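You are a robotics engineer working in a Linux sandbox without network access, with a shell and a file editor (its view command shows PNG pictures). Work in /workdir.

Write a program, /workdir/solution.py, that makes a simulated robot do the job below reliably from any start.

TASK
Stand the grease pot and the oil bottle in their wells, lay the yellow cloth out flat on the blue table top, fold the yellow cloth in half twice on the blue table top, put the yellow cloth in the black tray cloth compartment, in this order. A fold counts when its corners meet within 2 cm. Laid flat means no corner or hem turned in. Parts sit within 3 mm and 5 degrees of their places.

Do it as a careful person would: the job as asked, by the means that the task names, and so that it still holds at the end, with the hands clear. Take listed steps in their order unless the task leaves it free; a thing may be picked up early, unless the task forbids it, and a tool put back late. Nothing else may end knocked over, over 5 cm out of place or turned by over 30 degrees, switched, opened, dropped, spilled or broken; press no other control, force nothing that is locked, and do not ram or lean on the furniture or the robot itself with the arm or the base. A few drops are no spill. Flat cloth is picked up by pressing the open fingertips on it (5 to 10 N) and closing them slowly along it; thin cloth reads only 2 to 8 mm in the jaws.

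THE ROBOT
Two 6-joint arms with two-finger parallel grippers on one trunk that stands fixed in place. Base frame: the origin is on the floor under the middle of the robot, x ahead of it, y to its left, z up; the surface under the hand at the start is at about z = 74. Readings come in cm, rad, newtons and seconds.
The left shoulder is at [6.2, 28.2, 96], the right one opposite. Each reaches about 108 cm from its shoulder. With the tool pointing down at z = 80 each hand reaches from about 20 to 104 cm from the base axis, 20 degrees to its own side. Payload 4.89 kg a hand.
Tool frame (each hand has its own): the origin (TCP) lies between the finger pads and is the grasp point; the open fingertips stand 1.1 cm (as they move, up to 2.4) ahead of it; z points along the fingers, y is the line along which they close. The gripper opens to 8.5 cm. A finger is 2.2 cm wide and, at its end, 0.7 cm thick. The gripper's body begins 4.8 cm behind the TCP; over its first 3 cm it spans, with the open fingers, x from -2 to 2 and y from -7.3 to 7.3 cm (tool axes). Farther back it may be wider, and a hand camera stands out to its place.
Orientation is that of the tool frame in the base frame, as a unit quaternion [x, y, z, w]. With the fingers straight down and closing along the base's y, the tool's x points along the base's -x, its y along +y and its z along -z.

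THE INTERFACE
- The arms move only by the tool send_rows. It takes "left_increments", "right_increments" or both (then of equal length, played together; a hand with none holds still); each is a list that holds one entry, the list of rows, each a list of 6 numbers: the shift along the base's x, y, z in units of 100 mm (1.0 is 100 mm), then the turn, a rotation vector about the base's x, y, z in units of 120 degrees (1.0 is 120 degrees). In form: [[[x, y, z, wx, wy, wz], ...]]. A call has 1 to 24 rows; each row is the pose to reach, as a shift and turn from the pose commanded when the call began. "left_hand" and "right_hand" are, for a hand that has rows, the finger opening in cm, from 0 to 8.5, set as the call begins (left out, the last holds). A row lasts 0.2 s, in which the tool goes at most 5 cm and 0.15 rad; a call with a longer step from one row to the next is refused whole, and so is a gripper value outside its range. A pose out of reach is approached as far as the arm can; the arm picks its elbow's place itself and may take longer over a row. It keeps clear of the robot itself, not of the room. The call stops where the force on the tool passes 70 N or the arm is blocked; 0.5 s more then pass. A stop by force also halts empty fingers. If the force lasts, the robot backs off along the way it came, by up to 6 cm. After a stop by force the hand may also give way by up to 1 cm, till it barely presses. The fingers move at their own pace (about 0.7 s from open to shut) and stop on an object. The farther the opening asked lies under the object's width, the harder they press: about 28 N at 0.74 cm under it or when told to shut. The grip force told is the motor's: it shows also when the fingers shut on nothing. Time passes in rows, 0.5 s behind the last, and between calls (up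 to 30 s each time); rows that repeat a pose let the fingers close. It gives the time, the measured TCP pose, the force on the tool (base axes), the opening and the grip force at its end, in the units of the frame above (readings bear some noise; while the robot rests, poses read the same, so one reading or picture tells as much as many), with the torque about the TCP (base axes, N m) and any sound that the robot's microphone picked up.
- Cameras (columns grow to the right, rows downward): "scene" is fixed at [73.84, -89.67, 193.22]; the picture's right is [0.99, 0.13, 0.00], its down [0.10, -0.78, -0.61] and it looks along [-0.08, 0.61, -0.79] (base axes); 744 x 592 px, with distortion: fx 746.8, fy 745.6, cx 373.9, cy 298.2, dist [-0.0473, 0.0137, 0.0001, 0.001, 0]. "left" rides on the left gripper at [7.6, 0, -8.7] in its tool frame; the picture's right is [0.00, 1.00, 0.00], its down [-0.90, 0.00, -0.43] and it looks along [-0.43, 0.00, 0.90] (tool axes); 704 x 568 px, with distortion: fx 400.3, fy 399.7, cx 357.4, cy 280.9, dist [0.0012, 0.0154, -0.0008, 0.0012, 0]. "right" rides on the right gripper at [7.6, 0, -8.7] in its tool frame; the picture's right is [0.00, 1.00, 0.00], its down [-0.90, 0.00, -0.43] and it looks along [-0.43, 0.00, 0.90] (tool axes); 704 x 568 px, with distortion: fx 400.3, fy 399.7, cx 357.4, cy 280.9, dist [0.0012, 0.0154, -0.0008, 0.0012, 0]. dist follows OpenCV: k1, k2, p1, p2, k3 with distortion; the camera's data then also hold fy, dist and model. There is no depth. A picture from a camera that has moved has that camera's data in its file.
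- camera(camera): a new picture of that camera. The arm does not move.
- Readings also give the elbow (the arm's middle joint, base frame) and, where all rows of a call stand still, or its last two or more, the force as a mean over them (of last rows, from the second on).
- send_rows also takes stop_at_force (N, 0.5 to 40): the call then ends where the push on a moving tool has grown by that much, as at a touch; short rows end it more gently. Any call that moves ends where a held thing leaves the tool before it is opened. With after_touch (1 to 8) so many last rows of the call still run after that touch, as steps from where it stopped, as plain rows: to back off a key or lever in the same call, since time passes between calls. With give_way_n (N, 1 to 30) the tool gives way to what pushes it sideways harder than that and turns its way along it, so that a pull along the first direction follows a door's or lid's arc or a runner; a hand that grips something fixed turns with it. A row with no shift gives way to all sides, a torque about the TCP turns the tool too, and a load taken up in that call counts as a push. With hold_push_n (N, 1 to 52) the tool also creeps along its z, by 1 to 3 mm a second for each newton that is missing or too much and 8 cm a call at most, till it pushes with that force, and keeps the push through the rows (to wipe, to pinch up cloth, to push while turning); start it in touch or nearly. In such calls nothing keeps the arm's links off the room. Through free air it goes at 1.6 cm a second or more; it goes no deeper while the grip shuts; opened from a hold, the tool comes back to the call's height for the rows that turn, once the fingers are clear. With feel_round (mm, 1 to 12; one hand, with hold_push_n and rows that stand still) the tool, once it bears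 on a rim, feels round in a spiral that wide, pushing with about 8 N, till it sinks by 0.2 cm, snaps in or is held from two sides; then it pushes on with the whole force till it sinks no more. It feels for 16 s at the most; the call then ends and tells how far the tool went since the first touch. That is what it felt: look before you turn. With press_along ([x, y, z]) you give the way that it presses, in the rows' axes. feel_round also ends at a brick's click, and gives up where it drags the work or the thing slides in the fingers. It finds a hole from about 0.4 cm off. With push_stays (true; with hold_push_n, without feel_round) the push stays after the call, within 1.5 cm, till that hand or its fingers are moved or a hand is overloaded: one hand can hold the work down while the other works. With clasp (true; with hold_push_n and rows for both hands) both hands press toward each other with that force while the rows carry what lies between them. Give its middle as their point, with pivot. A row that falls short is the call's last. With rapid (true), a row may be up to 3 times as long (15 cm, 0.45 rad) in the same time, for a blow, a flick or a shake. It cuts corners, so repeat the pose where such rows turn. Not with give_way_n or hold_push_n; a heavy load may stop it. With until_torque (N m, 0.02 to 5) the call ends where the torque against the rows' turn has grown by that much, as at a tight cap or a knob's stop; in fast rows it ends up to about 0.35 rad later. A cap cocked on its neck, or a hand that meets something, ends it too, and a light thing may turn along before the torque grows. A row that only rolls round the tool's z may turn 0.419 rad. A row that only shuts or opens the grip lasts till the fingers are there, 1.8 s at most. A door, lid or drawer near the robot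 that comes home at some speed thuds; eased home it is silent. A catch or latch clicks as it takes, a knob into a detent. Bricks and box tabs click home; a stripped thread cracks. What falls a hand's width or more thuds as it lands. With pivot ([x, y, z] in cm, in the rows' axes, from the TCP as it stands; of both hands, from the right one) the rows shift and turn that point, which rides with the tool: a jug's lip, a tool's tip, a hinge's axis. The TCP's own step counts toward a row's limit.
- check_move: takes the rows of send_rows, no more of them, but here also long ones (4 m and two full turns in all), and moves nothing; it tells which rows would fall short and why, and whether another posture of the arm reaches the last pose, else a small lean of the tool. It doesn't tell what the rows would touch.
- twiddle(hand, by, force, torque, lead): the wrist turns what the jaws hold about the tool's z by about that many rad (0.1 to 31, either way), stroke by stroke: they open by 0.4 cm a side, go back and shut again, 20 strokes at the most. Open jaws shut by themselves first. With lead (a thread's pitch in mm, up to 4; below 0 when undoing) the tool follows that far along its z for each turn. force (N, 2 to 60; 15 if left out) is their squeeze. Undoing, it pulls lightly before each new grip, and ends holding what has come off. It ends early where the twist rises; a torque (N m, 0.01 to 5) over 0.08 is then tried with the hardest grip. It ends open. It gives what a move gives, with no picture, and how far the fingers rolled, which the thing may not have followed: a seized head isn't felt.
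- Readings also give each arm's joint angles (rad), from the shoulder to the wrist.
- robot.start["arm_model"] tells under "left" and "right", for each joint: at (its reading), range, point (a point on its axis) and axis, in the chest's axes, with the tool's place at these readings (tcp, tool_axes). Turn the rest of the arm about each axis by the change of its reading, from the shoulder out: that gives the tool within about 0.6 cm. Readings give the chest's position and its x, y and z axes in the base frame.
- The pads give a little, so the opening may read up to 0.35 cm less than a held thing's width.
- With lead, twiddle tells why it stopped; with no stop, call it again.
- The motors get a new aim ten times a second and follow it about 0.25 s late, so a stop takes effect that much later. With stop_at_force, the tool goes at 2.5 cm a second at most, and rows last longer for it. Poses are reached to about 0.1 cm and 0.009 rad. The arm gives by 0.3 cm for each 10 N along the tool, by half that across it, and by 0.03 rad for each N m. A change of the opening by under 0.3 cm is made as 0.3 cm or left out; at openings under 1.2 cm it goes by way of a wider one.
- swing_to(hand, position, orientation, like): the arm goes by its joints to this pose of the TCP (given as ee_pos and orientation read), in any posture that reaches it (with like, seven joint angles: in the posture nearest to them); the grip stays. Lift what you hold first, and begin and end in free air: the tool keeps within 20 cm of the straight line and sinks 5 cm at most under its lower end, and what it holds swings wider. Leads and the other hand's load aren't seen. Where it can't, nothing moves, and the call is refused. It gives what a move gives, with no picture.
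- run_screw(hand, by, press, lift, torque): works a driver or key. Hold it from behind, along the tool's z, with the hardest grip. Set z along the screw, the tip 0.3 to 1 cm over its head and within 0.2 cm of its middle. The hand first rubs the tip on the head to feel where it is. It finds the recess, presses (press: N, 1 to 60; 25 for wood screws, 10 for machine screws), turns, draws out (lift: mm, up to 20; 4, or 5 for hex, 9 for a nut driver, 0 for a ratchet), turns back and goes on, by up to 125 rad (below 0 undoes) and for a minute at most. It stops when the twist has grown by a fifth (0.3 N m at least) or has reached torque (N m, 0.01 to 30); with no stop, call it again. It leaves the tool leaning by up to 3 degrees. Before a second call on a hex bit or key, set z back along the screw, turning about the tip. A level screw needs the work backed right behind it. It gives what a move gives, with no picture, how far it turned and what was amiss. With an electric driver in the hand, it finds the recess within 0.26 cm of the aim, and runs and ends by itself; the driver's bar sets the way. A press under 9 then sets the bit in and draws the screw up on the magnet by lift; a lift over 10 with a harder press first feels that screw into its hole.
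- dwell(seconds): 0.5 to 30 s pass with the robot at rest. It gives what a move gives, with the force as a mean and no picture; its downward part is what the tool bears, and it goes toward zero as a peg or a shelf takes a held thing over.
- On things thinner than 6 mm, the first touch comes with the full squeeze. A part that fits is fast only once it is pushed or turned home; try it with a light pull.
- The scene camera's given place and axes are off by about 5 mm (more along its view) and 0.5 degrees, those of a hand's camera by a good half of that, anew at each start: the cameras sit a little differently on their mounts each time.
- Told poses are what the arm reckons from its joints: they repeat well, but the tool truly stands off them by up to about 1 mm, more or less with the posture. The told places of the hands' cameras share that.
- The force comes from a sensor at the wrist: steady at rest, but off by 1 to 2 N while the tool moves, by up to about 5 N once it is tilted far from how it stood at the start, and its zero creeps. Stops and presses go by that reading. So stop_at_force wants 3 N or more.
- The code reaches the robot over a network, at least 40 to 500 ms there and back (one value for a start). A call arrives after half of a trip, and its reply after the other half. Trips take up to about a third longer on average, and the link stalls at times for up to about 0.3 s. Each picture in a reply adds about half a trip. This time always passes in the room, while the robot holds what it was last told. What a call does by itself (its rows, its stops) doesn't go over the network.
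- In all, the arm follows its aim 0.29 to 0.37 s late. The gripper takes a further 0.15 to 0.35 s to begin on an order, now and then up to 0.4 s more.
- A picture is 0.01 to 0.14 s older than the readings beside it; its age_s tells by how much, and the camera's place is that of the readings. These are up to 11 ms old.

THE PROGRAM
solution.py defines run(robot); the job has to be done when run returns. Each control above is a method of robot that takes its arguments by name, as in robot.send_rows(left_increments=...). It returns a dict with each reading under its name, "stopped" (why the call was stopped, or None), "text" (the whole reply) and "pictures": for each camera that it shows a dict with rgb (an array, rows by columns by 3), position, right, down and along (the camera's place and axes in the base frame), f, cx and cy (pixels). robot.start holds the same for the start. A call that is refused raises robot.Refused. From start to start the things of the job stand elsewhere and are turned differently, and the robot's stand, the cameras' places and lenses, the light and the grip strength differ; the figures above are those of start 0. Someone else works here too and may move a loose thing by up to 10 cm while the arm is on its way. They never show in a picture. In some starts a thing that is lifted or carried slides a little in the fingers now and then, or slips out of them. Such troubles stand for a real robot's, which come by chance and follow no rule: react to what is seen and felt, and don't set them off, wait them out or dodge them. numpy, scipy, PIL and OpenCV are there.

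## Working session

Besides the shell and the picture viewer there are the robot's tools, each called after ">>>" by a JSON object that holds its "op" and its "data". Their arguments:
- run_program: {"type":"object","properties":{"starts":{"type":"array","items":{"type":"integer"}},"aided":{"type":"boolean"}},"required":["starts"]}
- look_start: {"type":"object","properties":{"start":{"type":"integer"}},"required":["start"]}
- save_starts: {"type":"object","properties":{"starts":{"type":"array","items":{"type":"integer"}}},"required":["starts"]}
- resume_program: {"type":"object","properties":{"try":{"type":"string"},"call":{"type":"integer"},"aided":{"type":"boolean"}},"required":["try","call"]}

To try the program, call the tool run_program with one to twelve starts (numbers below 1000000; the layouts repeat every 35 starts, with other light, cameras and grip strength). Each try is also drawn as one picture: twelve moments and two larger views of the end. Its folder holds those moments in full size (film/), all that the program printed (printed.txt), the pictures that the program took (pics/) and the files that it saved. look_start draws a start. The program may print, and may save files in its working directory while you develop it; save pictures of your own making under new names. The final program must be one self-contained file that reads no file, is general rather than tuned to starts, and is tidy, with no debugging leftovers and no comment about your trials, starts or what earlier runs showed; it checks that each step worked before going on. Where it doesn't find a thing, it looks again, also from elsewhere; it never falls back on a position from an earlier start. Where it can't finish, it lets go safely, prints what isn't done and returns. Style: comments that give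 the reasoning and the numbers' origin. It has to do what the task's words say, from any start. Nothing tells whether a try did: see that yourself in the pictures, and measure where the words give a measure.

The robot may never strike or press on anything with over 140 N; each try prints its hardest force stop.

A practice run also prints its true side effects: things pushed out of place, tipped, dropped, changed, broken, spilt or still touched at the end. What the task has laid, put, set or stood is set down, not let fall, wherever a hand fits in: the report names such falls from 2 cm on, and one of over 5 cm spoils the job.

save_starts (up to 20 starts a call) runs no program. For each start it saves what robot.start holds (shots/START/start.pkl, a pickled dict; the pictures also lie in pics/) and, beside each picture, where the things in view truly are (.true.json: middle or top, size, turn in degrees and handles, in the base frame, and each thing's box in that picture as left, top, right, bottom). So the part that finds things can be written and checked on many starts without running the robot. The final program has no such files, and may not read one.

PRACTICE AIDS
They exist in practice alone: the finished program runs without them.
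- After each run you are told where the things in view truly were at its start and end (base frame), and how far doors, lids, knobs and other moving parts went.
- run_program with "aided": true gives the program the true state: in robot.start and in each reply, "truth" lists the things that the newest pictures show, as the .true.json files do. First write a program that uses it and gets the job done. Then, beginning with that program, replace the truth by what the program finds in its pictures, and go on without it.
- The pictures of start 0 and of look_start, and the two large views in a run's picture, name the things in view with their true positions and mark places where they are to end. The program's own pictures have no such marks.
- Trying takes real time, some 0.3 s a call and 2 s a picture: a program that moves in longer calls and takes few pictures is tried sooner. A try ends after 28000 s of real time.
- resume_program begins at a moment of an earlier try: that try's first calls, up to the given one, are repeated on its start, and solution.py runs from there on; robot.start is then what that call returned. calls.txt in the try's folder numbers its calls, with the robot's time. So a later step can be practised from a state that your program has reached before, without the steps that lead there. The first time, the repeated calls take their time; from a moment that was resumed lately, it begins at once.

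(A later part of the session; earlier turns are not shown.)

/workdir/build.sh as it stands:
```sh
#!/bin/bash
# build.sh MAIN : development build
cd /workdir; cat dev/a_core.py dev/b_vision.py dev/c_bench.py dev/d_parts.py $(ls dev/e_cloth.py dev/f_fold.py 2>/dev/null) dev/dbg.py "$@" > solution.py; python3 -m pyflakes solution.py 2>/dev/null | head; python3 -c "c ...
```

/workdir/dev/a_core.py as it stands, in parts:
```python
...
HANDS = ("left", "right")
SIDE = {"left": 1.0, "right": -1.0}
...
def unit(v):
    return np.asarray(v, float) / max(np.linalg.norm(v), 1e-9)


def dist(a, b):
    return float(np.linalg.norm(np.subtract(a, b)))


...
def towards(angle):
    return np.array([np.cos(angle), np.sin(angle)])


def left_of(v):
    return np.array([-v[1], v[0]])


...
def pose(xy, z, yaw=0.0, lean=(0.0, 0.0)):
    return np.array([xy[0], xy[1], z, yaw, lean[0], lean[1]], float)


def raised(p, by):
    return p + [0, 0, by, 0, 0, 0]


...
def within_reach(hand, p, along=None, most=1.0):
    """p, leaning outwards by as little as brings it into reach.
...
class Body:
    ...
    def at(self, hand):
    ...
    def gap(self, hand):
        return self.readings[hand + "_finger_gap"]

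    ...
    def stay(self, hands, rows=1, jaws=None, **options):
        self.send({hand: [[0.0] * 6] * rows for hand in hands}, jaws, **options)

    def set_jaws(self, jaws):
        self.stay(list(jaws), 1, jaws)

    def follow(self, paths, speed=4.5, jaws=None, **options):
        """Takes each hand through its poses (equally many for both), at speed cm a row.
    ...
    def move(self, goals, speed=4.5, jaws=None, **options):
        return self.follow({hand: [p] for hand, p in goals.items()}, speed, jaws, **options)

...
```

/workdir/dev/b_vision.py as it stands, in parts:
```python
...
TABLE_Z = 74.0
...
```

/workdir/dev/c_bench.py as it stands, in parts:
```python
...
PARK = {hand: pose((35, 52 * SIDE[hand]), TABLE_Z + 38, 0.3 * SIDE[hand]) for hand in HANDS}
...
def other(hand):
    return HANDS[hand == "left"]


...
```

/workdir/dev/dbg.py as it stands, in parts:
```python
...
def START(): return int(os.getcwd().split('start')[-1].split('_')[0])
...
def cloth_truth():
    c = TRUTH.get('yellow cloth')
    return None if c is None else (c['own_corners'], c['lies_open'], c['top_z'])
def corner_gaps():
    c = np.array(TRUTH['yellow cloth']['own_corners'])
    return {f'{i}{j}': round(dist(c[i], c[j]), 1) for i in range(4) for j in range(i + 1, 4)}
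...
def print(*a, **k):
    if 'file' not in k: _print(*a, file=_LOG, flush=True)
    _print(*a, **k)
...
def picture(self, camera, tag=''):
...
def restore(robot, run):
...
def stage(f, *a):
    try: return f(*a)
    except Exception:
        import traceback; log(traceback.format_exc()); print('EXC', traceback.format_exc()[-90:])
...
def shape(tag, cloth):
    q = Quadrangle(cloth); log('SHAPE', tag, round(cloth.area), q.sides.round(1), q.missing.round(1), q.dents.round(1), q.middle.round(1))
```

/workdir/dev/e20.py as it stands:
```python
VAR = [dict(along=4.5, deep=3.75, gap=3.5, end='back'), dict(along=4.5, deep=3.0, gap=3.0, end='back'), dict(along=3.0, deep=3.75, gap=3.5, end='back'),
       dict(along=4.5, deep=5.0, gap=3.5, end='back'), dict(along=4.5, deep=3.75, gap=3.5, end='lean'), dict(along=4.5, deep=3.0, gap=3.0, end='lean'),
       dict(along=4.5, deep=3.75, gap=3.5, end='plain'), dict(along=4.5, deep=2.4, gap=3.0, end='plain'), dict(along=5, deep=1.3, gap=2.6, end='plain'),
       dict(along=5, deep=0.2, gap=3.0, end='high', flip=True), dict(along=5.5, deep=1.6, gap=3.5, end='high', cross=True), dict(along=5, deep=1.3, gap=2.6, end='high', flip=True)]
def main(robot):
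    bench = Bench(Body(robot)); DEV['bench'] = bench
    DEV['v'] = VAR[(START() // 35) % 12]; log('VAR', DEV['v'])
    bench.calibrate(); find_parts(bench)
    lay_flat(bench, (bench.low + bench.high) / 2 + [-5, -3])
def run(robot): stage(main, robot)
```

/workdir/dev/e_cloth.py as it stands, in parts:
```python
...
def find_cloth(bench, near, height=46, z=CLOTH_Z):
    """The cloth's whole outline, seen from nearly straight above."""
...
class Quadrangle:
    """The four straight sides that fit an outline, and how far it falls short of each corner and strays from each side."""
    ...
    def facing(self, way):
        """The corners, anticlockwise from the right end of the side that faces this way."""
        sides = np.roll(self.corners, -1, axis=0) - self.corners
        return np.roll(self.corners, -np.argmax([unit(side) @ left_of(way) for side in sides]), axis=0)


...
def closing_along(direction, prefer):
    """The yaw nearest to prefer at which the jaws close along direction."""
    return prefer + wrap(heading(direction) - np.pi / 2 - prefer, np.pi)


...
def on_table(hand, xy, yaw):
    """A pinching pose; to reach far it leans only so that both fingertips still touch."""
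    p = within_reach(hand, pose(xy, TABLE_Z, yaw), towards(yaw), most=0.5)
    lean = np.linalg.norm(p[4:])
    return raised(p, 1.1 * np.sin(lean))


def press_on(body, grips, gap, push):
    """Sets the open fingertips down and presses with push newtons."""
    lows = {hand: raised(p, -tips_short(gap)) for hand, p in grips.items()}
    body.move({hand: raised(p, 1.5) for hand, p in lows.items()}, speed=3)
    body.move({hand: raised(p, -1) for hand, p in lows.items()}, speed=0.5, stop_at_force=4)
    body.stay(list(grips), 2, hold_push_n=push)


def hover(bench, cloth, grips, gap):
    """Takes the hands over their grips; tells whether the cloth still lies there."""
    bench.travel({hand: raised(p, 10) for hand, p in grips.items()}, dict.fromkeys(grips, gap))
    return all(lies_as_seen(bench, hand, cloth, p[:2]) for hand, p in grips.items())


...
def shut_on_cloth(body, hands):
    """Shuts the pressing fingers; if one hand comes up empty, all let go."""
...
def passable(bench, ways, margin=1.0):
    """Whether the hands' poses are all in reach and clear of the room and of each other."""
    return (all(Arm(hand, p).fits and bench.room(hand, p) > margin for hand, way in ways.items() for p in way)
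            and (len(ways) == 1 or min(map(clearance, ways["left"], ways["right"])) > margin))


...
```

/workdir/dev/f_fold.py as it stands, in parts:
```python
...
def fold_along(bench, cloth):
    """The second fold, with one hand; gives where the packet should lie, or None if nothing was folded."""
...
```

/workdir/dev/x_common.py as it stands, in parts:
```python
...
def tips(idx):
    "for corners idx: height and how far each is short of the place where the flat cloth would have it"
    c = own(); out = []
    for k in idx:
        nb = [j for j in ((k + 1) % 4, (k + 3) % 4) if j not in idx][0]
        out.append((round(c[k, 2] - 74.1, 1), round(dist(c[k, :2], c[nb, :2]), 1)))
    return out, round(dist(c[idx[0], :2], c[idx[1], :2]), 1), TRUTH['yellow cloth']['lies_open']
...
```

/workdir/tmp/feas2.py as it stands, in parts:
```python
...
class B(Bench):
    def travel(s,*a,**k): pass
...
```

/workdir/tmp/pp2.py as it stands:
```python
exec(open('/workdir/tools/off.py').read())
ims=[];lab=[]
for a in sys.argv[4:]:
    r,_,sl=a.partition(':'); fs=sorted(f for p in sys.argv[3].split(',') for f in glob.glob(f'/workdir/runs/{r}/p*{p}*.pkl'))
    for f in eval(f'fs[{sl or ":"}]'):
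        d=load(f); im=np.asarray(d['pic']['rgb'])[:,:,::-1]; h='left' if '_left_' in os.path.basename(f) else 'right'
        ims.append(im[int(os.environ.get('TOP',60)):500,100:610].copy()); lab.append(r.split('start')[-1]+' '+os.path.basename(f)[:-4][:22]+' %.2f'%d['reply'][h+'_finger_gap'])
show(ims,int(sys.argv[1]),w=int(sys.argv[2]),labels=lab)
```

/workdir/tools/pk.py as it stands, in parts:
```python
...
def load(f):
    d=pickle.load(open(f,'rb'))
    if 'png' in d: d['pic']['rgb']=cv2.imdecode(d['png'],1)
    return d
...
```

```bash
cd /workdir; cat > dev/x2.py <<'E'
def counter():
    k = int(open('/workdir/tmp/counter').read()); open('/workdir/tmp/counter', 'w').write(str(k + 1)); return k
def own(): return np.array(cloth_truth()[0])
def pstack(tag):
    c = own(); m = c.mean(0); xy = max(dist(p[:2], q[:2]) for p in c for q in c)
    print(tag, '3d', max(corner_gaps().values()), 'xy', round(xy, 1), [(k, (c[k] - [m[0], m[1], 74.1]).round(1).tolist()) for k in DEV['order']])
def order_of(cloth):
    c = own(); DEV['order'] = [int(np.argmin(np.linalg.norm(c[:, :2] - q, axis=1))) for q in Quadrangle(cloth).facing(np.array([1.0, 0]))]; return DEV['order']
def carry_ways(grips, ends, way, lean, high, g=2.6):
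    ways = {}
    for h, grip in grips.items():
        span = dist(grip[:2], ends[h]); top = span / 2 - 1.5
        L = [(0.02, 1.5, 0), (0.2, 0.45 * top, 0), (0.46, top, 0), (0.55, top - 0.5, 0.2), (0.8, high + 0.4 * (top - high), 0.8), (1, high, 1)]
        ways[h] = [within_reach(h, pose(grip[:2] + s * (ends[h] - grip[:2]), TABLE_Z + z, grip[3], grip[4:] * DEV.get('keep', 0) - k * lean * way)) for s, z, k in L]
    return ways
def let_fall(body, ways, way):
    hands = list(ways); body.set_jaws(dict.fromkeys(hands, 2.5))
    for h in hands: body.picture(h, 'opened')
    body.follow({h: [raised(body.at(h), z) + np.r_[4 * way, 0, 0, 0, 0] for z in (0.3, 6)] for h in hands}, speed=1.5)
def smooth(bench, tips, way, yaws, layers=1, less=2.4, gap=3.6, sweep=True):
    "tips: hand -> point on the hem"
    body = bench.body; hands = list(tips); t = 0.2 * (layers - 1)
    def P(d, z): return {h: on_table(h, tips[h] + d * way, yaws[h]) + [0, 0, z + t, 0, 0, 0] for h in hands}
    def go(L, speed): body.follow({h: [p[h] for p in L] for h in hands}, speed=speed)
    bench.travel(P(-3.5 - gap / 2, 5), dict.fromkeys(hands, gap))
    for h in hands: body.picture(h, 'a')
    go([P(-3.5 - gap / 2, 1), P(-3.5 - gap / 2, 0.45), P(-0.55 - gap / 2, 0.35)], 0.8)
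    body.move(P(-0.55 - gap / 2, -1.5), speed=0.4, stop_at_force=4); body.stay(hands, 2, hold_push_n=6)
    body.stay(hands, 3, dict.fromkeys(hands, less), hold_push_n=6)
    for h in hands: body.picture(h, 'tent')
    body.stay(hands, 3, dict.fromkeys(hands, gap), hold_push_n=6); go([P(-0.6 - gap / 2, 3), P(-5, 6)], 2)
    for h in hands: body.picture(h, 'c')
E
cat > dev/r8.py <<'E'
def main(robot):
    bench = restore(robot, f'030_start{START()}'); k = counter(); body = bench.body
    sign, lean, high = [(1, 0.6, 2.0), (-1, 0.5, 2.0), (1, 0, 2.8)][k]; print(sign, lean, high)
    bench.posts['grease pot'] = (np.array([66.8, 8.3]), 2.1, 79.4); bench.posts['oil bottle'] = (np.array([67.5, 16.1]), 1.5, 82.4)
    cloth = find_cloth(bench, np.array([59, -12.])); fr, fl, nl, nr = order_of(cloth); Q = Quadrangle(cloth).facing(np.array([1.0, 0]))
    far, near = dict(left=Q[1], right=Q[0]), dict(left=Q[2], right=Q[3]); A, B = (near, far) if sign > 0 else (far, near)
    way = unit(sum(B[h] - A[h] for h in HANDS)); line = unit(A['left'] - A['right']); line2 = unit(B['left'] - B['right'])
    grips = {h: on_table(h, A[h] + 1.3 * way - SIDE[h] * 1.3 * line, closing_along(way, -SIDE[h] * np.pi / 2)) for h in HANDS}
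    ends = {h: B[h] - 3.0 * way - SIDE[h] * 1.3 * line2 for h in HANDS}
    ways = carry_ways(grips, ends, way, lean, high); print(passable(bench, ways))
    hover(bench, cloth, grips, 2.6); press_on(body, grips, 2.6, 6)
    if not shut_on_cloth(body, HANDS): print('empty'); return
    print([body.gap(h) for h in HANDS]); body.follow(ways, speed=1.5)
    for h in HANDS: body.picture(h, 'held')
    let_fall(body, ways, way)
    def see(tag):
        cl = find_cloth(bench, (B['left'] + B['right']) / 2 - 8 * way, 38, TABLE_Z + 0.3); c = own(); shape(tag, cl)
        print(tag, 'T-B', (sign * (c[nl] - c[fl])).round(1), (sign * (c[nr] - c[fr])).round(1), c.tolist()); return cl
    see('folded')
    smooth(bench, {h: B[h] - SIDE[h] * line2 for h in HANDS}, way, {h: grips[h][3] for h in HANDS}, 2); cloth = see('smoothed')
def run(robot): stage(main, robot)
E
echo 0 > tmp/counter; ./build.sh dev/x2.py dev/r8.py
```

```text
(no output)
```

>>> {"op": "resume_program", "data": {"try": "041_start807", "call": 98, "aided": true}}

```text
start 807: the program ran to its end; ended at 219 s after 37 calls; force stops 0; side effects: none; picture: runs/043_start807/film.png
truly, at the start (base frame, cm): grease pot middle [66.8, 8.3, 76.7], turned 87.0 degrees; oil bottle middle [67.5, 16.1, 78.2], turned 106.0 degrees; yellow cloth middle [50.1, -7.8, 75.9], its own corners [[59.5, -8.3, 74.1], [49.8, -6.9, 74.1], [48.3, 2.7, 75.3], [47.6, -21.0, 74.1]], 27% lying open; blue table top top [54.8, -1.3, 74.0], turned 90.0 degrees; black tray cloth compartment top [42.0, 22.2, 74.4], turned 90.0 degrees; thumb nut middle [64.0, -48.5, 76.3], turned -90.0 degrees; copper choke middle [56.5, -48.5, 75.8], turned -90.0 degrees; black tray middle [38.8, 22.2, 75.5], turned -90.0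 degrees; thumb nut middle [64.0, -54.5, 76.3], turned -90.0 degrees; copper choke middle [49.5, -48.5, 75.8], turned -90.0 degrees; motor brush middle [56.5, -54.7, 75.7], turned -90.0 degrees
truly, at the end (base frame, cm): grease pot middle [66.8, 8.3, 76.7], turned 87.0 degrees; oil bottle middle [67.5, 16.1, 78.2], turned 106.0 degrees; yellow cloth middle [66.3, -11.8, 74.3], its own corners [[73.4, -27.5, 74.5], [73.6, 4.1, 74.3], [74.4, 3.7, 74.2], [73.6, -27.5, 74.7]], 50% lying open; blue table top top [54.8, -1.3, 74.0], turned 90.0 degrees; red tape gun middle [40.2, 54.4, 76.9], turned 10.0 degrees
1 0.6 2.0
False
[0.26, 0.29]
folded T-B [ 0.7 -0.5  0.6] [-1.6  0.   0.5] [[73.2, -27.5, 75.1], [73.3, 4.1, 74.8], [74.0, 3.6, 75.4], [71.6, -27.5, 75.6]]
smoothed T-B [ 0.8 -0.4 -0.1] [0.2 0.  0.2] [[73.4, -27.5, 74.5], [73.6, 4.1, 74.3], [74.4, 3.7, 74.2], [73.6, -27.5, 74.7]]
```

```bash
cd /workdir; python3 tmp/pp2.py 6 330 held,opened,_a.,tent,_c.,see 043_start807; grep -E "^SHAPE" runs/043_start807/log.txt
```

```text
SHAPE folded 493 [16.  31.9 14.9 31.8] [0.4 0.  0.1 0. ] [0.1 0.4 0.3 0.2] [ 65.8 -11.8]
SHAPE smoothed 495 [15.7 31.7 15.4 31.9] [0.5 0.  0.4 0.3] [0.1 0.4 0.3 0.2] [ 66.1 -11.8]
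```

View /workdir/tmp/m.jpg

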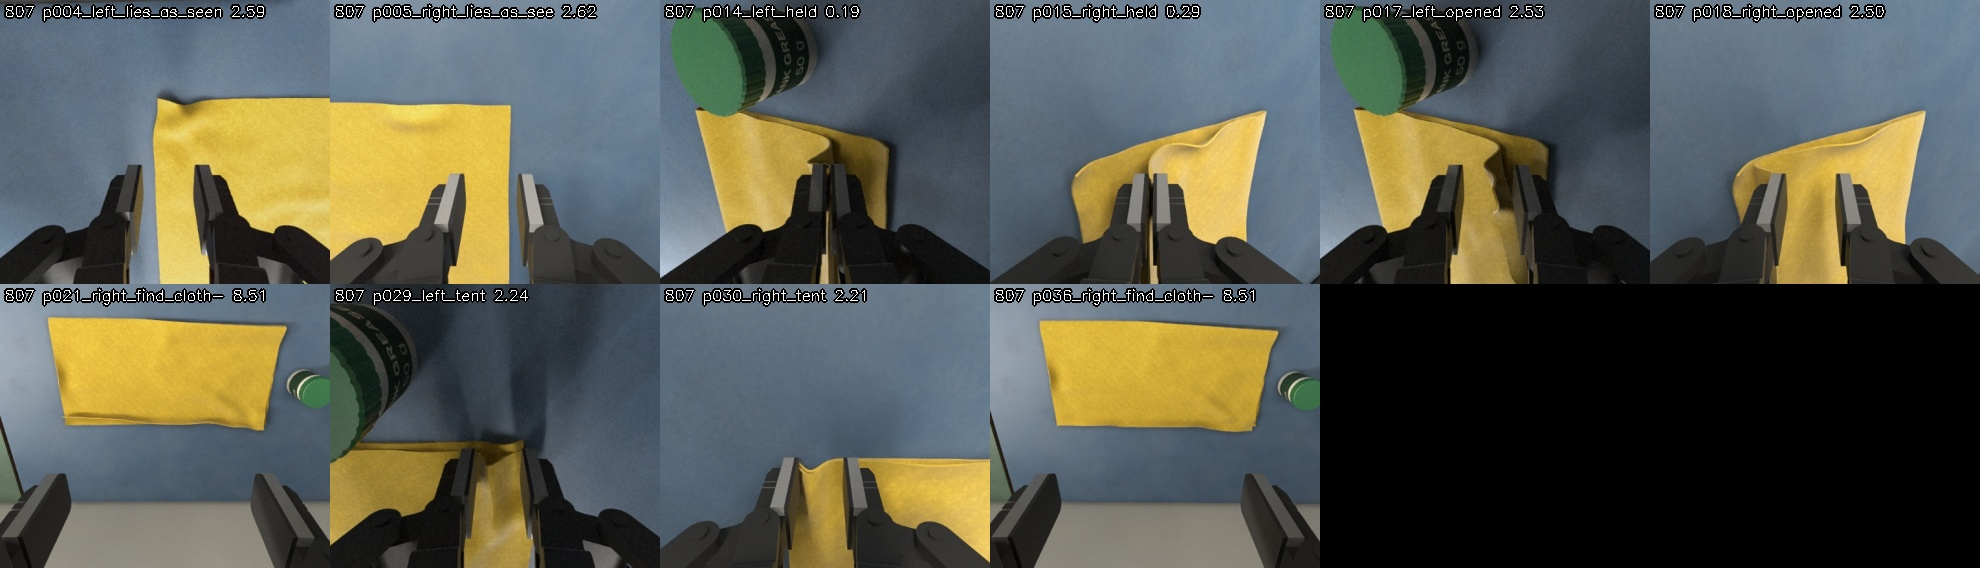

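```bash
cd /workdir; cat tmp/feas3.py | head -40; python3 - <<'E'
import json,glob,collections
C=collections.defaultdict(list)
for s in range(35):
    T={}
    for f in glob.glob(f'/workdir/shots/{s}/**/*.true.json',recursive=True):
        d=json.load(open(f)); L=d if isinstance(d,list) else d.get('things',d.get('truth',[]))
        for t in L: T[t['name']]=t
    t=T.get('blue table top'); 
    if t: C[tuple(round(v,1) for v in (t.get('top') or t.get('centre'))[:2])].append(s)
for k in sorted(C): print(k,C[k])
E
```

```text
exec(open('/workdir/tools/off.py').read())
T=pickle.load(open('/workdir/tmp/tables.pkl','rb')); DEV={}
exec(open('/workdir/dev/e20.py').read().split('def main')[0])
def log(*a): pass
def rect(m,a,b):
    P=np.array([[-a,-b],[a,-b],[a,b],[-a,b]])/2+m
    return Patch(np.vstack([np.linspace(P[k],P[(k+1)%4],100,endpoint=False) for k in range(4)]))
for c in T:
    c=np.array(c); b=Bench(None); b.low,b.high=c-TOP_SIZE/2,c+TOP_SIZE/2; b.tray=Tray(c+[-12.75,23.5],0)
    for p in PARTS: b.posts[p.name]=(b.tray.point(p.well),p.width/2,TRAY_FLOOR+p.height)
    m=np.array([max(b.low[0]+23,59),c[1]-10]); cl=rect(m,31.3,31.3); out=[]
    for v in (0,4,10):
        DEV['v']=VAR[v]
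        for sx in (-1,1):
            pair=[Corner(m+[sx*15.6,sy*15.6],-unit([sx,sy]),1) for sy in (1,-1)]
            st=list(itertools.product((-1,0,1),(0,)))
            out.append(sum(Lay(b,cl,pair,both).possible(b) for both in itertools.product(st,repeat=2)))
    print(c,out)
(54.8, -31.3) [25]
(54.8, -11.3) [1, 15, 18, 26]
(54.8, -6.3) [10, 21, 27]
(54.8, -1.3) [2, 4, 9, 29]
(59.8, -6.3) [11, 14, 28, 34]
(59.8, 3.7) [6, 31]
(64.8, -11.3) [23]
(64.8, -1.3) [0, 8, 17]
(64.8, 3.7) [19]
(69.8, -11.3) [3]
(69.8, -6.3) [12, 20]
(74.8, -31.3) [24]
(74.8, -11.3) [5, 30]
(79.8, -6.3) [16]
(79.8, 3.7) [33]
```

```bash
cd /workdir; cat >> dev/x2.py <<'E'
def plan_carry2(bench, starts, goals, gap, high=2.0, leans=(0.6, 0.4, 0.2, 0)):
    way = unit(np.sum(goals, axis=0) - np.sum(starts, axis=0)); plans = []
    for order, turns, splay, lean in itertools.product(((0, 1), (1, 0)), itertools.product((-1, 0, 1), repeat=2), (0, 0.1, 0.2, 0.3, 0.4), leans):
        plans.append((3 * splay - 2 * lean + 0.05 * sum(map(abs, turns)), order, turns, splay, lean))
    for cost, order, turns, splay, lean in sorted(plans):
        grips, ways = {}, {}
        for h, k, t in zip(HANDS, order, turns):
            yaw = closing_along(way, t * np.pi); inward = left_of(way) * np.sign(left_of(way) @ (starts[1 - k] - starts[k]))
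            p = within_reach(h, pose(starts[k], TABLE_Z, yaw, splay * inward), towards(yaw), most=0.5); grips[h] = raised(p, 1.1 * np.sin(np.linalg.norm(p[4:])))
            span = dist(starts[k], goals[k]); top = span / 2 - 1.5
            L = [(0.02, 1.5, 0), (0.2, 0.45 * top, 0), (0.46, top, 0), (0.55, top - 0.5, 0.2), (0.8, high + 0.4 * (top - high), 0.8), (1, high, 1)]
            ways[h] = [within_reach(h, pose(starts[k] + s * (goals[k] - starts[k]), TABLE_Z + z, yaw, splay * inward - c * lean * way)) for s, z, c in L]
        if passable(bench, {h: [grips[h]] + ways[h] for h in HANDS}, 0.5):
            print('PLAN', order, turns, splay, lean); return grips, ways, way
E
cat > dev/r9.py <<'E'
def main(robot):
    bench = restore(robot, f'030_start{START()}'); k = counter(); body = bench.body; DEV['signs'] = (1,)
    kind, gap, deep = [('carry', 2.6, 1.2), ('carry', 3.9, 1.7), ('drape', 0, 0)][k]; print(kind, gap, deep); DEV['order'] = range(4)
    bench.posts = {}
    cloth = find_cloth(bench, np.array([66, -12.]), 38, TABLE_Z + 0.3)
    if kind == 'drape':
        near = fold_along(bench, cloth); cloth = find_cloth(bench, near, 28, TABLE_Z + 0.5); shape('2', cloth); pstack('fold2'); return
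    fr, fl, nl, nr = Quadrangle(cloth).facing(np.array([1.0, 0])); way = unit(fr + nr - fl - nl); e = unit(nl - fl); e2 = unit(nr - fr)
    starts = [fl + 1.3 * e + deep * way, nl - 2.2 * e + deep * way]; g = deep + gap / 2 + 0.4
    goals = [fr + 1.3 * e2 - g * way, nr - 2.2 * e2 - g * way]
    grips, ways, way = plan_carry2(bench, starts, goals, gap)
    hover(bench, cloth, grips, gap); press_on(body, grips, gap, 7)
    if not shut_on_cloth(body, HANDS): print('empty'); return
    print([body.gap(h) for h in HANDS]); body.follow({h: w[:2] for h, w in ways.items()}, speed=1.5)
    for h in HANDS: body.picture(h, 'held')
    body.follow({h: w[2:] for h, w in ways.items()}, speed=1.5)
    for h in HANDS: body.picture(h, 'held')
    let_fall(body, ways, way)
    def see(tag):
        cl = find_cloth(bench, (fr + nr) / 2 - 8 * way, 28, TABLE_Z + 0.5); shape(tag, cl); pstack(tag); return cl
    see('folded')
    smooth(bench, {'right': fr + e2}, way, {'right': closing_along(way, 0)}, 4); see('smoothed')
def run(robot): stage(main, robot)
E
echo 0 > tmp/counter; ./build.sh dev/x2.py dev/r9.py; tail -2 runs/043_start807/calls.txt
```

```text
134 219.1 s send_rows
135 219.3 s camera
```

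>>> {"op": "resume_program", "data": {"try": "043_start807", "call": 135, "aided": true}}

```text
start 807: the program ran to its end; ended at 273 s after 36 calls; force stops 0; side effects: none; picture: runs/044_start807/film.png
truly, at the start (base frame, cm): grease pot middle [66.8, 8.3, 76.7], turned 87.0 degrees; oil bottle middle [67.5, 16.1, 78.2], turned 106.0 degrees; yellow cloth middle [50.1, -7.8, 75.9], its own corners [[59.5, -8.3, 74.1], [49.8, -6.9, 74.1], [48.3, 2.7, 75.3], [47.6, -21.0, 74.1]], 27% lying open; blue table top top [54.8, -1.3, 74.0], turned 90.0 degrees; black tray cloth compartment top [42.0, 22.2, 74.4], turned 90.0 degrees; thumb nut middle [64.0, -48.5, 76.3], turned -90.0 degrees; copper choke middle [56.5, -48.5, 75.8], turned -90.0 degrees; black tray middle [38.8, 22.2, 75.5], turned -90.0 degrees; thumb nut middle [64.0, -54.5, 76.3], turned -90.0 degrees; copper choke middle [49.5, -48.5, 75.8], turned -90.0 degrees; motor brush middle [56.5, -54.7, 75.7], turned -90.0 degrees
truly, at the end (base frame, cm): grease pot middle [66.8, 8.3, 76.7], turned 87.0 degrees; oil bottle middle [67.5, 16.1, 78.2], turned 106.0 degrees; yellow cloth middle [65.3, -19.0, 74.4], its own corners [[72.9, -27.2, 74.3], [60.9, -13.7, 75.3], [72.7, -27.5, 74.4], [72.9, -27.1, 74.4]], 26% lying open; blue table top top [54.8, -1.3, 74.0], turned 90.0 degrees; red tape gun middle [40.2, 54.4, 76.9], turned 10.0 degrees; motor parts board middle [57.0, -58.0, 75.3], turned -90.0 degrees
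carry 2.6 1.2
PLAN (1, 0) (0, 0) 0.2 0.6
[0.29, 0.19]
folded 3d 18.1 xy 18.1 [(0, [3.1, -3.3, 0.4]), (1, [-9.1, 10.0, 1.2]), (2, [2.8, -3.6, 0.6]), (3, [3.1, -3.2, 0.5])]
smoothed 3d 18.2 xy 18.2 [(0, [3.1, -3.3, 0.2]), (1, [-8.9, 10.2, 1.2]), (2, [2.9, -3.6, 0.3]), (3, [3.1, -3.2, 0.3])]
```

```bash
cd /workdir; python3 tmp/pp2.py 6 330 held,opened,_a.,tent,_c.,see 044_start807; grep -E "^SHAPE" runs/044_start807/log.txt
```

```text
SHAPE folded 253 [15.5 15.8 16.1 16.3] [0.3 0.1 0.1 0.2] [0.1 0.5 0.1 0.1] [ 65.3 -19.2]
SHAPE smoothed 253 [15.5 15.6 16.2 16.3] [0.3 0.1 0.1 0.3] [0.1 0.5 0.1 0.1] [ 65.4 -19.3]
```

View /workdir/tmp/m.jpg

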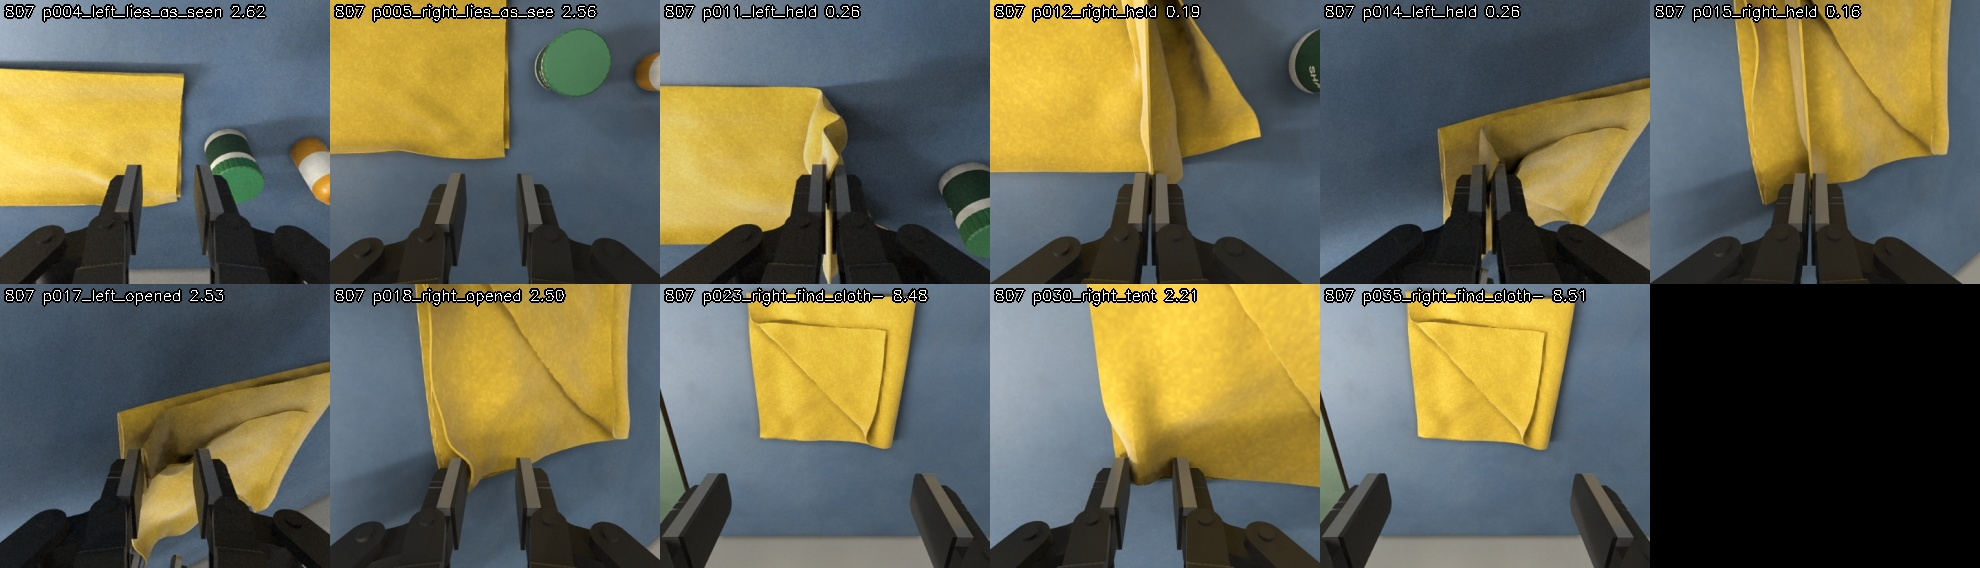

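>>> {"op": "resume_program", "data": {"try": "043_start807", "call": 135, "aided": true}}

```text
start 807: the program ran to its end; ended at 271 s after 36 calls; force stops 0; side effects: none; picture: runs/045_start807/film.png
truly, at the start (base frame, cm): grease pot middle [66.8, 8.3, 76.7], turned 87.0 degrees; oil bottle middle [67.5, 16.1, 78.2], turned 106.0 degrees; yellow cloth middle [50.1, -7.8, 75.9], its own corners [[59.5, -8.3, 74.1], [49.8, -6.9, 74.1], [48.3, 2.7, 75.3], [47.6, -21.0, 74.1]], 27% lying open; blue table top top [54.8, -1.3, 74.0], turned 90.0 degrees; black tray cloth compartment top [42.0, 22.2, 74.4], turned 90.0 degrees; thumb nut middle [64.0, -48.5, 76.3], turned -90.0 degrees; copper choke middle [56.5, -48.5, 75.8], turned -90.0 degrees; black tray middle [38.8, 22.2, 75.5], turned -90.0 degrees; thumb nut middle [64.0, -54.5, 76.3], turned -90.0 degrees; copper choke middle [49.5, -48.5, 75.8], turned -90.0 degrees; motor brush middle [56.5, -54.7, 75.7], turned -90.0 degrees
truly, at the end (base frame, cm): grease pot middle [66.8, 8.3, 76.7], turned 87.0 degrees; oil bottle middle [67.5, 16.1, 78.2], turned 106.0 degrees; yellow cloth middle [65.4, -19.1, 74.6], its own corners [[74.0, -25.8, 74.5], [58.3, -14.5, 75.4], [73.1, -27.9, 74.4], [73.8, -25.7, 74.6]], 27% lying open; blue table top top [54.8, -1.3, 74.0], turned 90.0 degrees; red tape gun middle [40.2, 54.4, 76.9], turned 10.0 degrees; motor parts board middle [57.0, -58.0, 75.3], turned -90.0 degrees
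carry 3.9 1.7
PLAN (1, 0) (0, 0) 0.2 0.6
[0.29, 0.26]
folded 3d 19.6 xy 19.6 [(0, [4.1, -2.5, 0.1]), (1, [-11.5, 9.0, 1.3]), (2, [3.3, -3.9, 1.5]), (3, [4.2, -2.5, 0.3])]
smoothed 3d 20.0 xy 20.0 [(0, [4.2, -2.3, 0.4]), (1, [-11.5, 9.0, 1.3]), (2, [3.3, -4.4, 0.3]), (3, [4.0, -2.2, 0.5])]
```

>>> {"op": "resume_program", "data": {"try": "043_start807", "call": 135, "aided": true}}

```text
start 807: the program ran to its end; ended at 278 s after 32 calls; force stops 0; side effects: none; picture: runs/046_start807/film.png
truly, at the start (base frame, cm): grease pot middle [66.8, 8.3, 76.7], turned 87.0 degrees; oil bottle middle [67.5, 16.1, 78.2], turned 106.0 degrees; yellow cloth middle [50.1, -7.8, 75.9], its own corners [[59.5, -8.3, 74.1], [49.8, -6.9, 74.1], [48.3, 2.7, 75.3], [47.6, -21.0, 74.1]], 27% lying open; blue table top top [54.8, -1.3, 74.0], turned 90.0 degrees; black tray cloth compartment top [42.0, 22.2, 74.4], turned 90.0 degrees; thumb nut middle [64.0, -48.5, 76.3], turned -90.0 degrees; copper choke middle [56.5, -48.5, 75.8], turned -90.0 degrees; black tray middle [38.8, 22.2, 75.5], turned -90.0 degrees; thumb nut middle [64.0, -54.5, 76.3], turned -90.0 degrees; copper choke middle [49.5, -48.5, 75.8], turned -90.0 degrees; motor brush middle [56.5, -54.7, 75.7], turned -90.0 degrees
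truly, at the end (base frame, cm): grease pot middle [66.8, 8.3, 76.7], turned 87.0 degrees; oil bottle middle [67.5, 16.1, 78.2], turned 106.0 degrees; yellow cloth middle [41.9, -11.3, 74.5], its own corners [[49.1, -18.0, 75.1], [48.2, -21.0, 74.1], [48.8, -19.8, 74.1], [48.9, -18.3, 75.3]], 27% lying open; blue table top top [54.8, -1.3, 74.0], turned 90.0 degrees; red tape gun middle [40.2, 54.4, 76.9], turned 10.0 degrees; black tray middle [38.8, 22.2, 75.5], turned -90.0 degrees
drape 0 0
fold2 3d 3.3 xy 3.1 [(0, [0.3, 1.3, 1.0]), (1, [-0.6, -1.7, 0.0]), (2, [0.0, -0.5, 0.0]), (3, [0.1, 1.0, 1.2])]
```

```bash
cd /workdir; cat > dev/r10.py <<'E'
def test(bench, hand, corner, way, e, name, gap, out, lean, steps, slide=0, side=1.5, push=7):
    body = bench.body; yaw = closing_along(way, 0)
    def P(d, z): return pose(corner + side * e + d * way, TABLE_Z + z + gap / 2 * np.sin(lean), yaw, lean * way)
    p = P(gap / 2 - out, 0); k = np.argsort(np.linalg.norm(own()[:, :2] - corner, axis=1))[:2]; k = k[np.argsort(own()[k, 2])]
    bench.travel({hand: raised(p, 6), other(hand): PARK[other(hand)]}, {hand: gap}); press_on(body, {hand: p}, gap, push)
    if slide: body.move({hand: body.at(hand) + np.r_[slide * way, 0, 0, 0, 0]}, speed=0.4, hold_push_n=4)
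    body.picture(hand, 'down')
    for g in steps: body.stay([hand], 2, {hand: g}, hold_push_n=push)
    body.picture(hand, 'half'); shut_on_cloth(body, [hand]); body.picture(hand, 'shut')
    body.move({hand: raised(body.at(hand), 4) + np.r_[2 * way, 0, 0, 0, 0]}, speed=1.5); body.picture(hand, 'held')
    print(name, body.gap(hand), (own()[k] - body.at(hand)[:3]).round(1).tolist())
    body.move({hand: raised(p, 1.5)}, speed=1.5); body.set_jaws({hand: 3}); body.move({hand: raised(p, 8)})
def main(robot):
    bench = restore(robot, f'030_start{START()}'); k = counter(); bench.posts = {}
    V = [('plain', 3.2, 0.5, 0, []), ('lean', 3.2, 0.5, 0.12, [2.2, 1.3]), ('slide', 4, 0.5, 0.25, [3, 2, 1.3], 1.5), ('deep', 6, 0.5, 0.06, [4.7, 3.4, 2.2, 1.3])]
    cloth = find_cloth(bench, np.array([66, -12.]), 38, TABLE_Z + 0.3)
    fr, fl, nl, nr = Quadrangle(cloth).facing(np.array([1.0, 0])); way = unit(fr + nr - fl - nl)
    a, b = [(0, 1), (1, 0), (2, 3), (3, 2)][k]
    test(bench, 'left', fl, way, unit(nl - fl), *V[a]); test(bench, 'right', fr, -way, unit(nr - fr), *V[b])
def run(robot): stage(main, robot)
E
echo 0 > tmp/counter; ./build.sh dev/x2.py dev/r10.py
```

```text
(no output)
```

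>>> {"op": "resume_program", "data": {"try": "043_start807", "call": 135, "aided": true}}

```text
start 807: the program ran to its end; ended at 257 s after 31 calls; force stops 0; side effects: none; picture: runs/047_start807/film.png
truly, at the start (base frame, cm): grease pot middle [66.8, 8.3, 76.7], turned 87.0 degrees; oil bottle middle [67.5, 16.1, 78.2], turned 106.0 degrees; yellow cloth middle [50.1, -7.8, 75.9], its own corners [[59.5, -8.3, 74.1], [49.8, -6.9, 74.1], [48.3, 2.7, 75.3], [47.6, -21.0, 74.1]], 27% lying open; blue table top top [54.8, -1.3, 74.0], turned 90.0 degrees; black tray cloth compartment top [42.0, 22.2, 74.4], turned 90.0 degrees; thumb nut middle [64.0, -48.5, 76.3], turned -90.0 degrees; copper choke middle [56.5, -48.5, 75.8], turned -90.0 degrees; black tray middle [38.8, 22.2, 75.5], turned -90.0 degrees; thumb nut middle [64.0, -54.5, 76.3], turned -90.0 degrees; copper choke middle [49.5, -48.5, 75.8], turned -90.0 degrees; motor brush middle [56.5, -54.7, 75.7], turned -90.0 degrees
truly, at the end (base frame, cm): grease pot middle [66.8, 8.3, 76.7], turned 87.0 degrees; oil bottle middle [67.5, 16.1, 78.2], turned 106.0 degrees; yellow cloth middle [66.7, -11.3, 74.3], its own corners [[74.2, -26.8, 74.5], [73.8, 4.8, 74.3], [74.4, 4.0, 75.4], [74.1, -27.3, 74.9]], 50% lying open; motor parts board middle [57.0, -58.0, 75.3], turned -90.0 degrees; red tape gun middle [40.2, 54.4, 76.9], turned 10.0 degrees
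plain 0.19 [[1.3, -0.1, 1.1], [0.9, 4.0, -3.3]]
lean 0.16 [[2.2, -2.1, -3.3], [2.4, -0.1, -0.0]]
```

>>> {"op": "resume_program", "data": {"try": "043_start807", "call": 135, "aided": true}}

```text
start 807: the program ran to its end; ended at 258 s after 31 calls; force stops 0; side effects: none; picture: runs/048_start807/film.png
truly, at the start (base frame, cm): grease pot middle [66.8, 8.3, 76.7], turned 87.0 degrees; oil bottle middle [67.5, 16.1, 78.2], turned 106.0 degrees; yellow cloth middle [50.1, -7.8, 75.9], its own corners [[59.5, -8.3, 74.1], [49.8, -6.9, 74.1], [48.3, 2.7, 75.3], [47.6, -21.0, 74.1]], 27% lying open; blue table top top [54.8, -1.3, 74.0], turned 90.0 degrees; black tray cloth compartment top [42.0, 22.2, 74.4], turned 90.0 degrees; thumb nut middle [64.0, -48.5, 76.3], turned -90.0 degrees; copper choke middle [56.5, -48.5, 75.8], turned -90.0 degrees; black tray middle [38.8, 22.2, 75.5], turned -90.0 degrees; thumb nut middle [64.0, -54.5, 76.3], turned -90.0 degrees; copper choke middle [49.5, -48.5, 75.8], turned -90.0 degrees; motor brush middle [56.5, -54.7, 75.7], turned -90.0 degrees
truly, at the end (base frame, cm): grease pot middle [66.8, 8.3, 76.7], turned 87.0 degrees; oil bottle middle [67.5, 16.1, 78.2], turned 106.0 degrees; yellow cloth middle [66.6, -12.0, 74.3], its own corners [[73.7, -27.5, 75.1], [74.0, 3.5, 75.2], [74.7, 3.2, 75.4], [73.7, -27.8, 75.7]], 50% lying open; motor parts board middle [57.0, -58.0, 75.3], turned -90.0 degrees; red tape gun middle [40.2, 54.4, 76.9], turned 10.0 degrees
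lean 0.16 [[1.7, -0.1, 0.5], [0.8, 0.0, 0.2]]
plain 0.26 [[1.4, -0.0, 0.8], [1.4, -0.0, 1.4]]
```

>>> {"op": "resume_program", "data": {"try": "043_start807", "call": 135, "aided": true}}

```text
start 807: the program ran to its end; ended at 278 s after 39 calls; force stops 0; side effects: none; picture: runs/049_start807/film.png
truly, at the start (base frame, cm): grease pot middle [66.8, 8.3, 76.7], turned 87.0 degrees; oil bottle middle [67.5, 16.1, 78.2], turned 106.0 degrees; yellow cloth middle [50.1, -7.8, 75.9], its own corners [[59.5, -8.3, 74.1], [49.8, -6.9, 74.1], [48.3, 2.7, 75.3], [47.6, -21.0, 74.1]], 27% lying open; blue table top top [54.8, -1.3, 74.0], turned 90.0 degrees; black tray cloth compartment top [42.0, 22.2, 74.4], turned 90.0 degrees; thumb nut middle [64.0, -48.5, 76.3], turned -90.0 degrees; copper choke middle [56.5, -48.5, 75.8], turned -90.0 degrees; black tray middle [38.8, 22.2, 75.5], turned -90.0 degrees; thumb nut middle [64.0, -54.5, 76.3], turned -90.0 degrees; copper choke middle [49.5, -48.5, 75.8], turned -90.0 degrees; motor brush middle [56.5, -54.7, 75.7], turned -90.0 degrees
truly, at the end (base frame, cm): grease pot middle [66.8, 8.3, 76.7], turned 87.0 degrees; oil bottle middle [67.5, 16.1, 78.2], turned 106.0 degrees; yellow cloth middle [67.4, -11.6, 74.3], its own corners [[74.5, -26.4, 75.1], [74.7, 3.8, 74.7], [75.6, 3.4, 75.3], [73.5, -27.5, 76.2]], 49% lying open; motor parts board middle [57.0, -58.0, 75.3], turned -90.0 degrees; red tape gun middle [40.2, 54.4, 76.9], turned 10.0 degrees
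slide 0.29 [[1.5, 0.7, 2.2], [0.7, 1.1, -0.9]]
deep 0.26 [[1.9, -0.2, 0.6], [1.6, -0.2, 2.4]]
```

```bash
cd /workdir; TOP=160 python3 tmp/pp2.py 8 245 down,half,shut,held 047_start807 048_start807 049_start807; grep -h -A1 -E "hold_push" runs/049_start807/log.txt | cut -c1-200 | head -30
```

```text
   #6 [   18] t=230.1 n=2  {'hold_push_n': 7} l [72.73, 2.48, 74.37, -0.04, -0.01, -0.24] F[-2.8, 2.0, 7.1] g4.06/0.8 
      TEXT: hardest press of base, trunk or arm so far: 71 N
   #7 [   23] t=231.6 n=4  {'hold_push_n': 4} l [72.68, 1.0, 74.38, -0.04, -0.01, -0.24] F[-0.5, 0.9, 1.8] g4.03/0.3 
      TEXT: hardest press of base, trunk or arm so far: 71 N
--
   #9 [   32] t=233.6 n=2 {'left': 3} {'hold_push_n': 7} l [72.71, 1.0, 74.34, -0.04, -0.01, -0.24] F[-2.1, 2.2, 6.3] g2.85/1.1 
      TEXT: hardest press of base, trunk or arm so far: 71 N
   #10 [   38] t=235.2 n=2 {'left': 2} {'hold_push_n': 7} l [72.73, 1.0, 74.28, -0.04, -0.01, -0.24] F[0.0, 2.8, 7.5] g1.89/1.3 
      TEXT: hardest press of base, trunk or arm so far: 71 N
   #11 [   44] t=236.5 n=2 {'left': 1.3} {'hold_push_n': 7} l [72.65, 0.91, 74.19, -0.04, -0.01, -0.24] F[-1.9, 1.9, 6.2] g0.99/0.7 
      TEXT: hardest press of base, trunk or arm so far: 71 N
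--
   #23 [   89] t=252.7 n=2  {'hold_push_n': 7} r [71.99, -25.37, 73.59, -0.04, 0.0, 0.06] F[-0.5, -0.2, 5.0] g6.05/1.0 
      TEXT: hardest press of base, trunk or arm so far: 71 N
--
   #25 [   96] t=254.4 n=2 {'right': 4.7} {'hold_push_n': 7} r [72.02, -25.51, 73.77, -0.04, 0.0, 0.05] F[-2.1, -4.2, 7.9] g4.83/3.1 
      TEXT: hardest press of base, trunk or arm so far: 71 N
   #26 [  102] t=256.0 n=2 {'right': 3.4} {'hold_push_n': 7} r [72.03, -25.45, 73.95, -0.04, 0.0, 0.06] F[-2.4, -2.8, 7.9] g3.52/1.9 
      TEXT: hardest press of base, trunk or arm so far: 71 N
   #27 [  128] t=261.9 n=2 {'right': 2.2} {'hold_push_n': 7} r [72.08, -25.3, 74.02, -0.04, 0.01, 0.06] F[0.3, 0.0, 6.9] g2.24/0.7 
      TEXT: hardest press of base, trunk or arm so far: 71 N
   #28 [  135] t=263.5 n=2 {'right': 1.3} {'hold_push_n': 7} r [72.07, -25.25, 74.13, -0.04, 0.01, 0.07] F[0.4, 1.7, 8.0] g1.34/3.3 
      TEXT: hardest press of base, trunk or arm so far: 71 N
```

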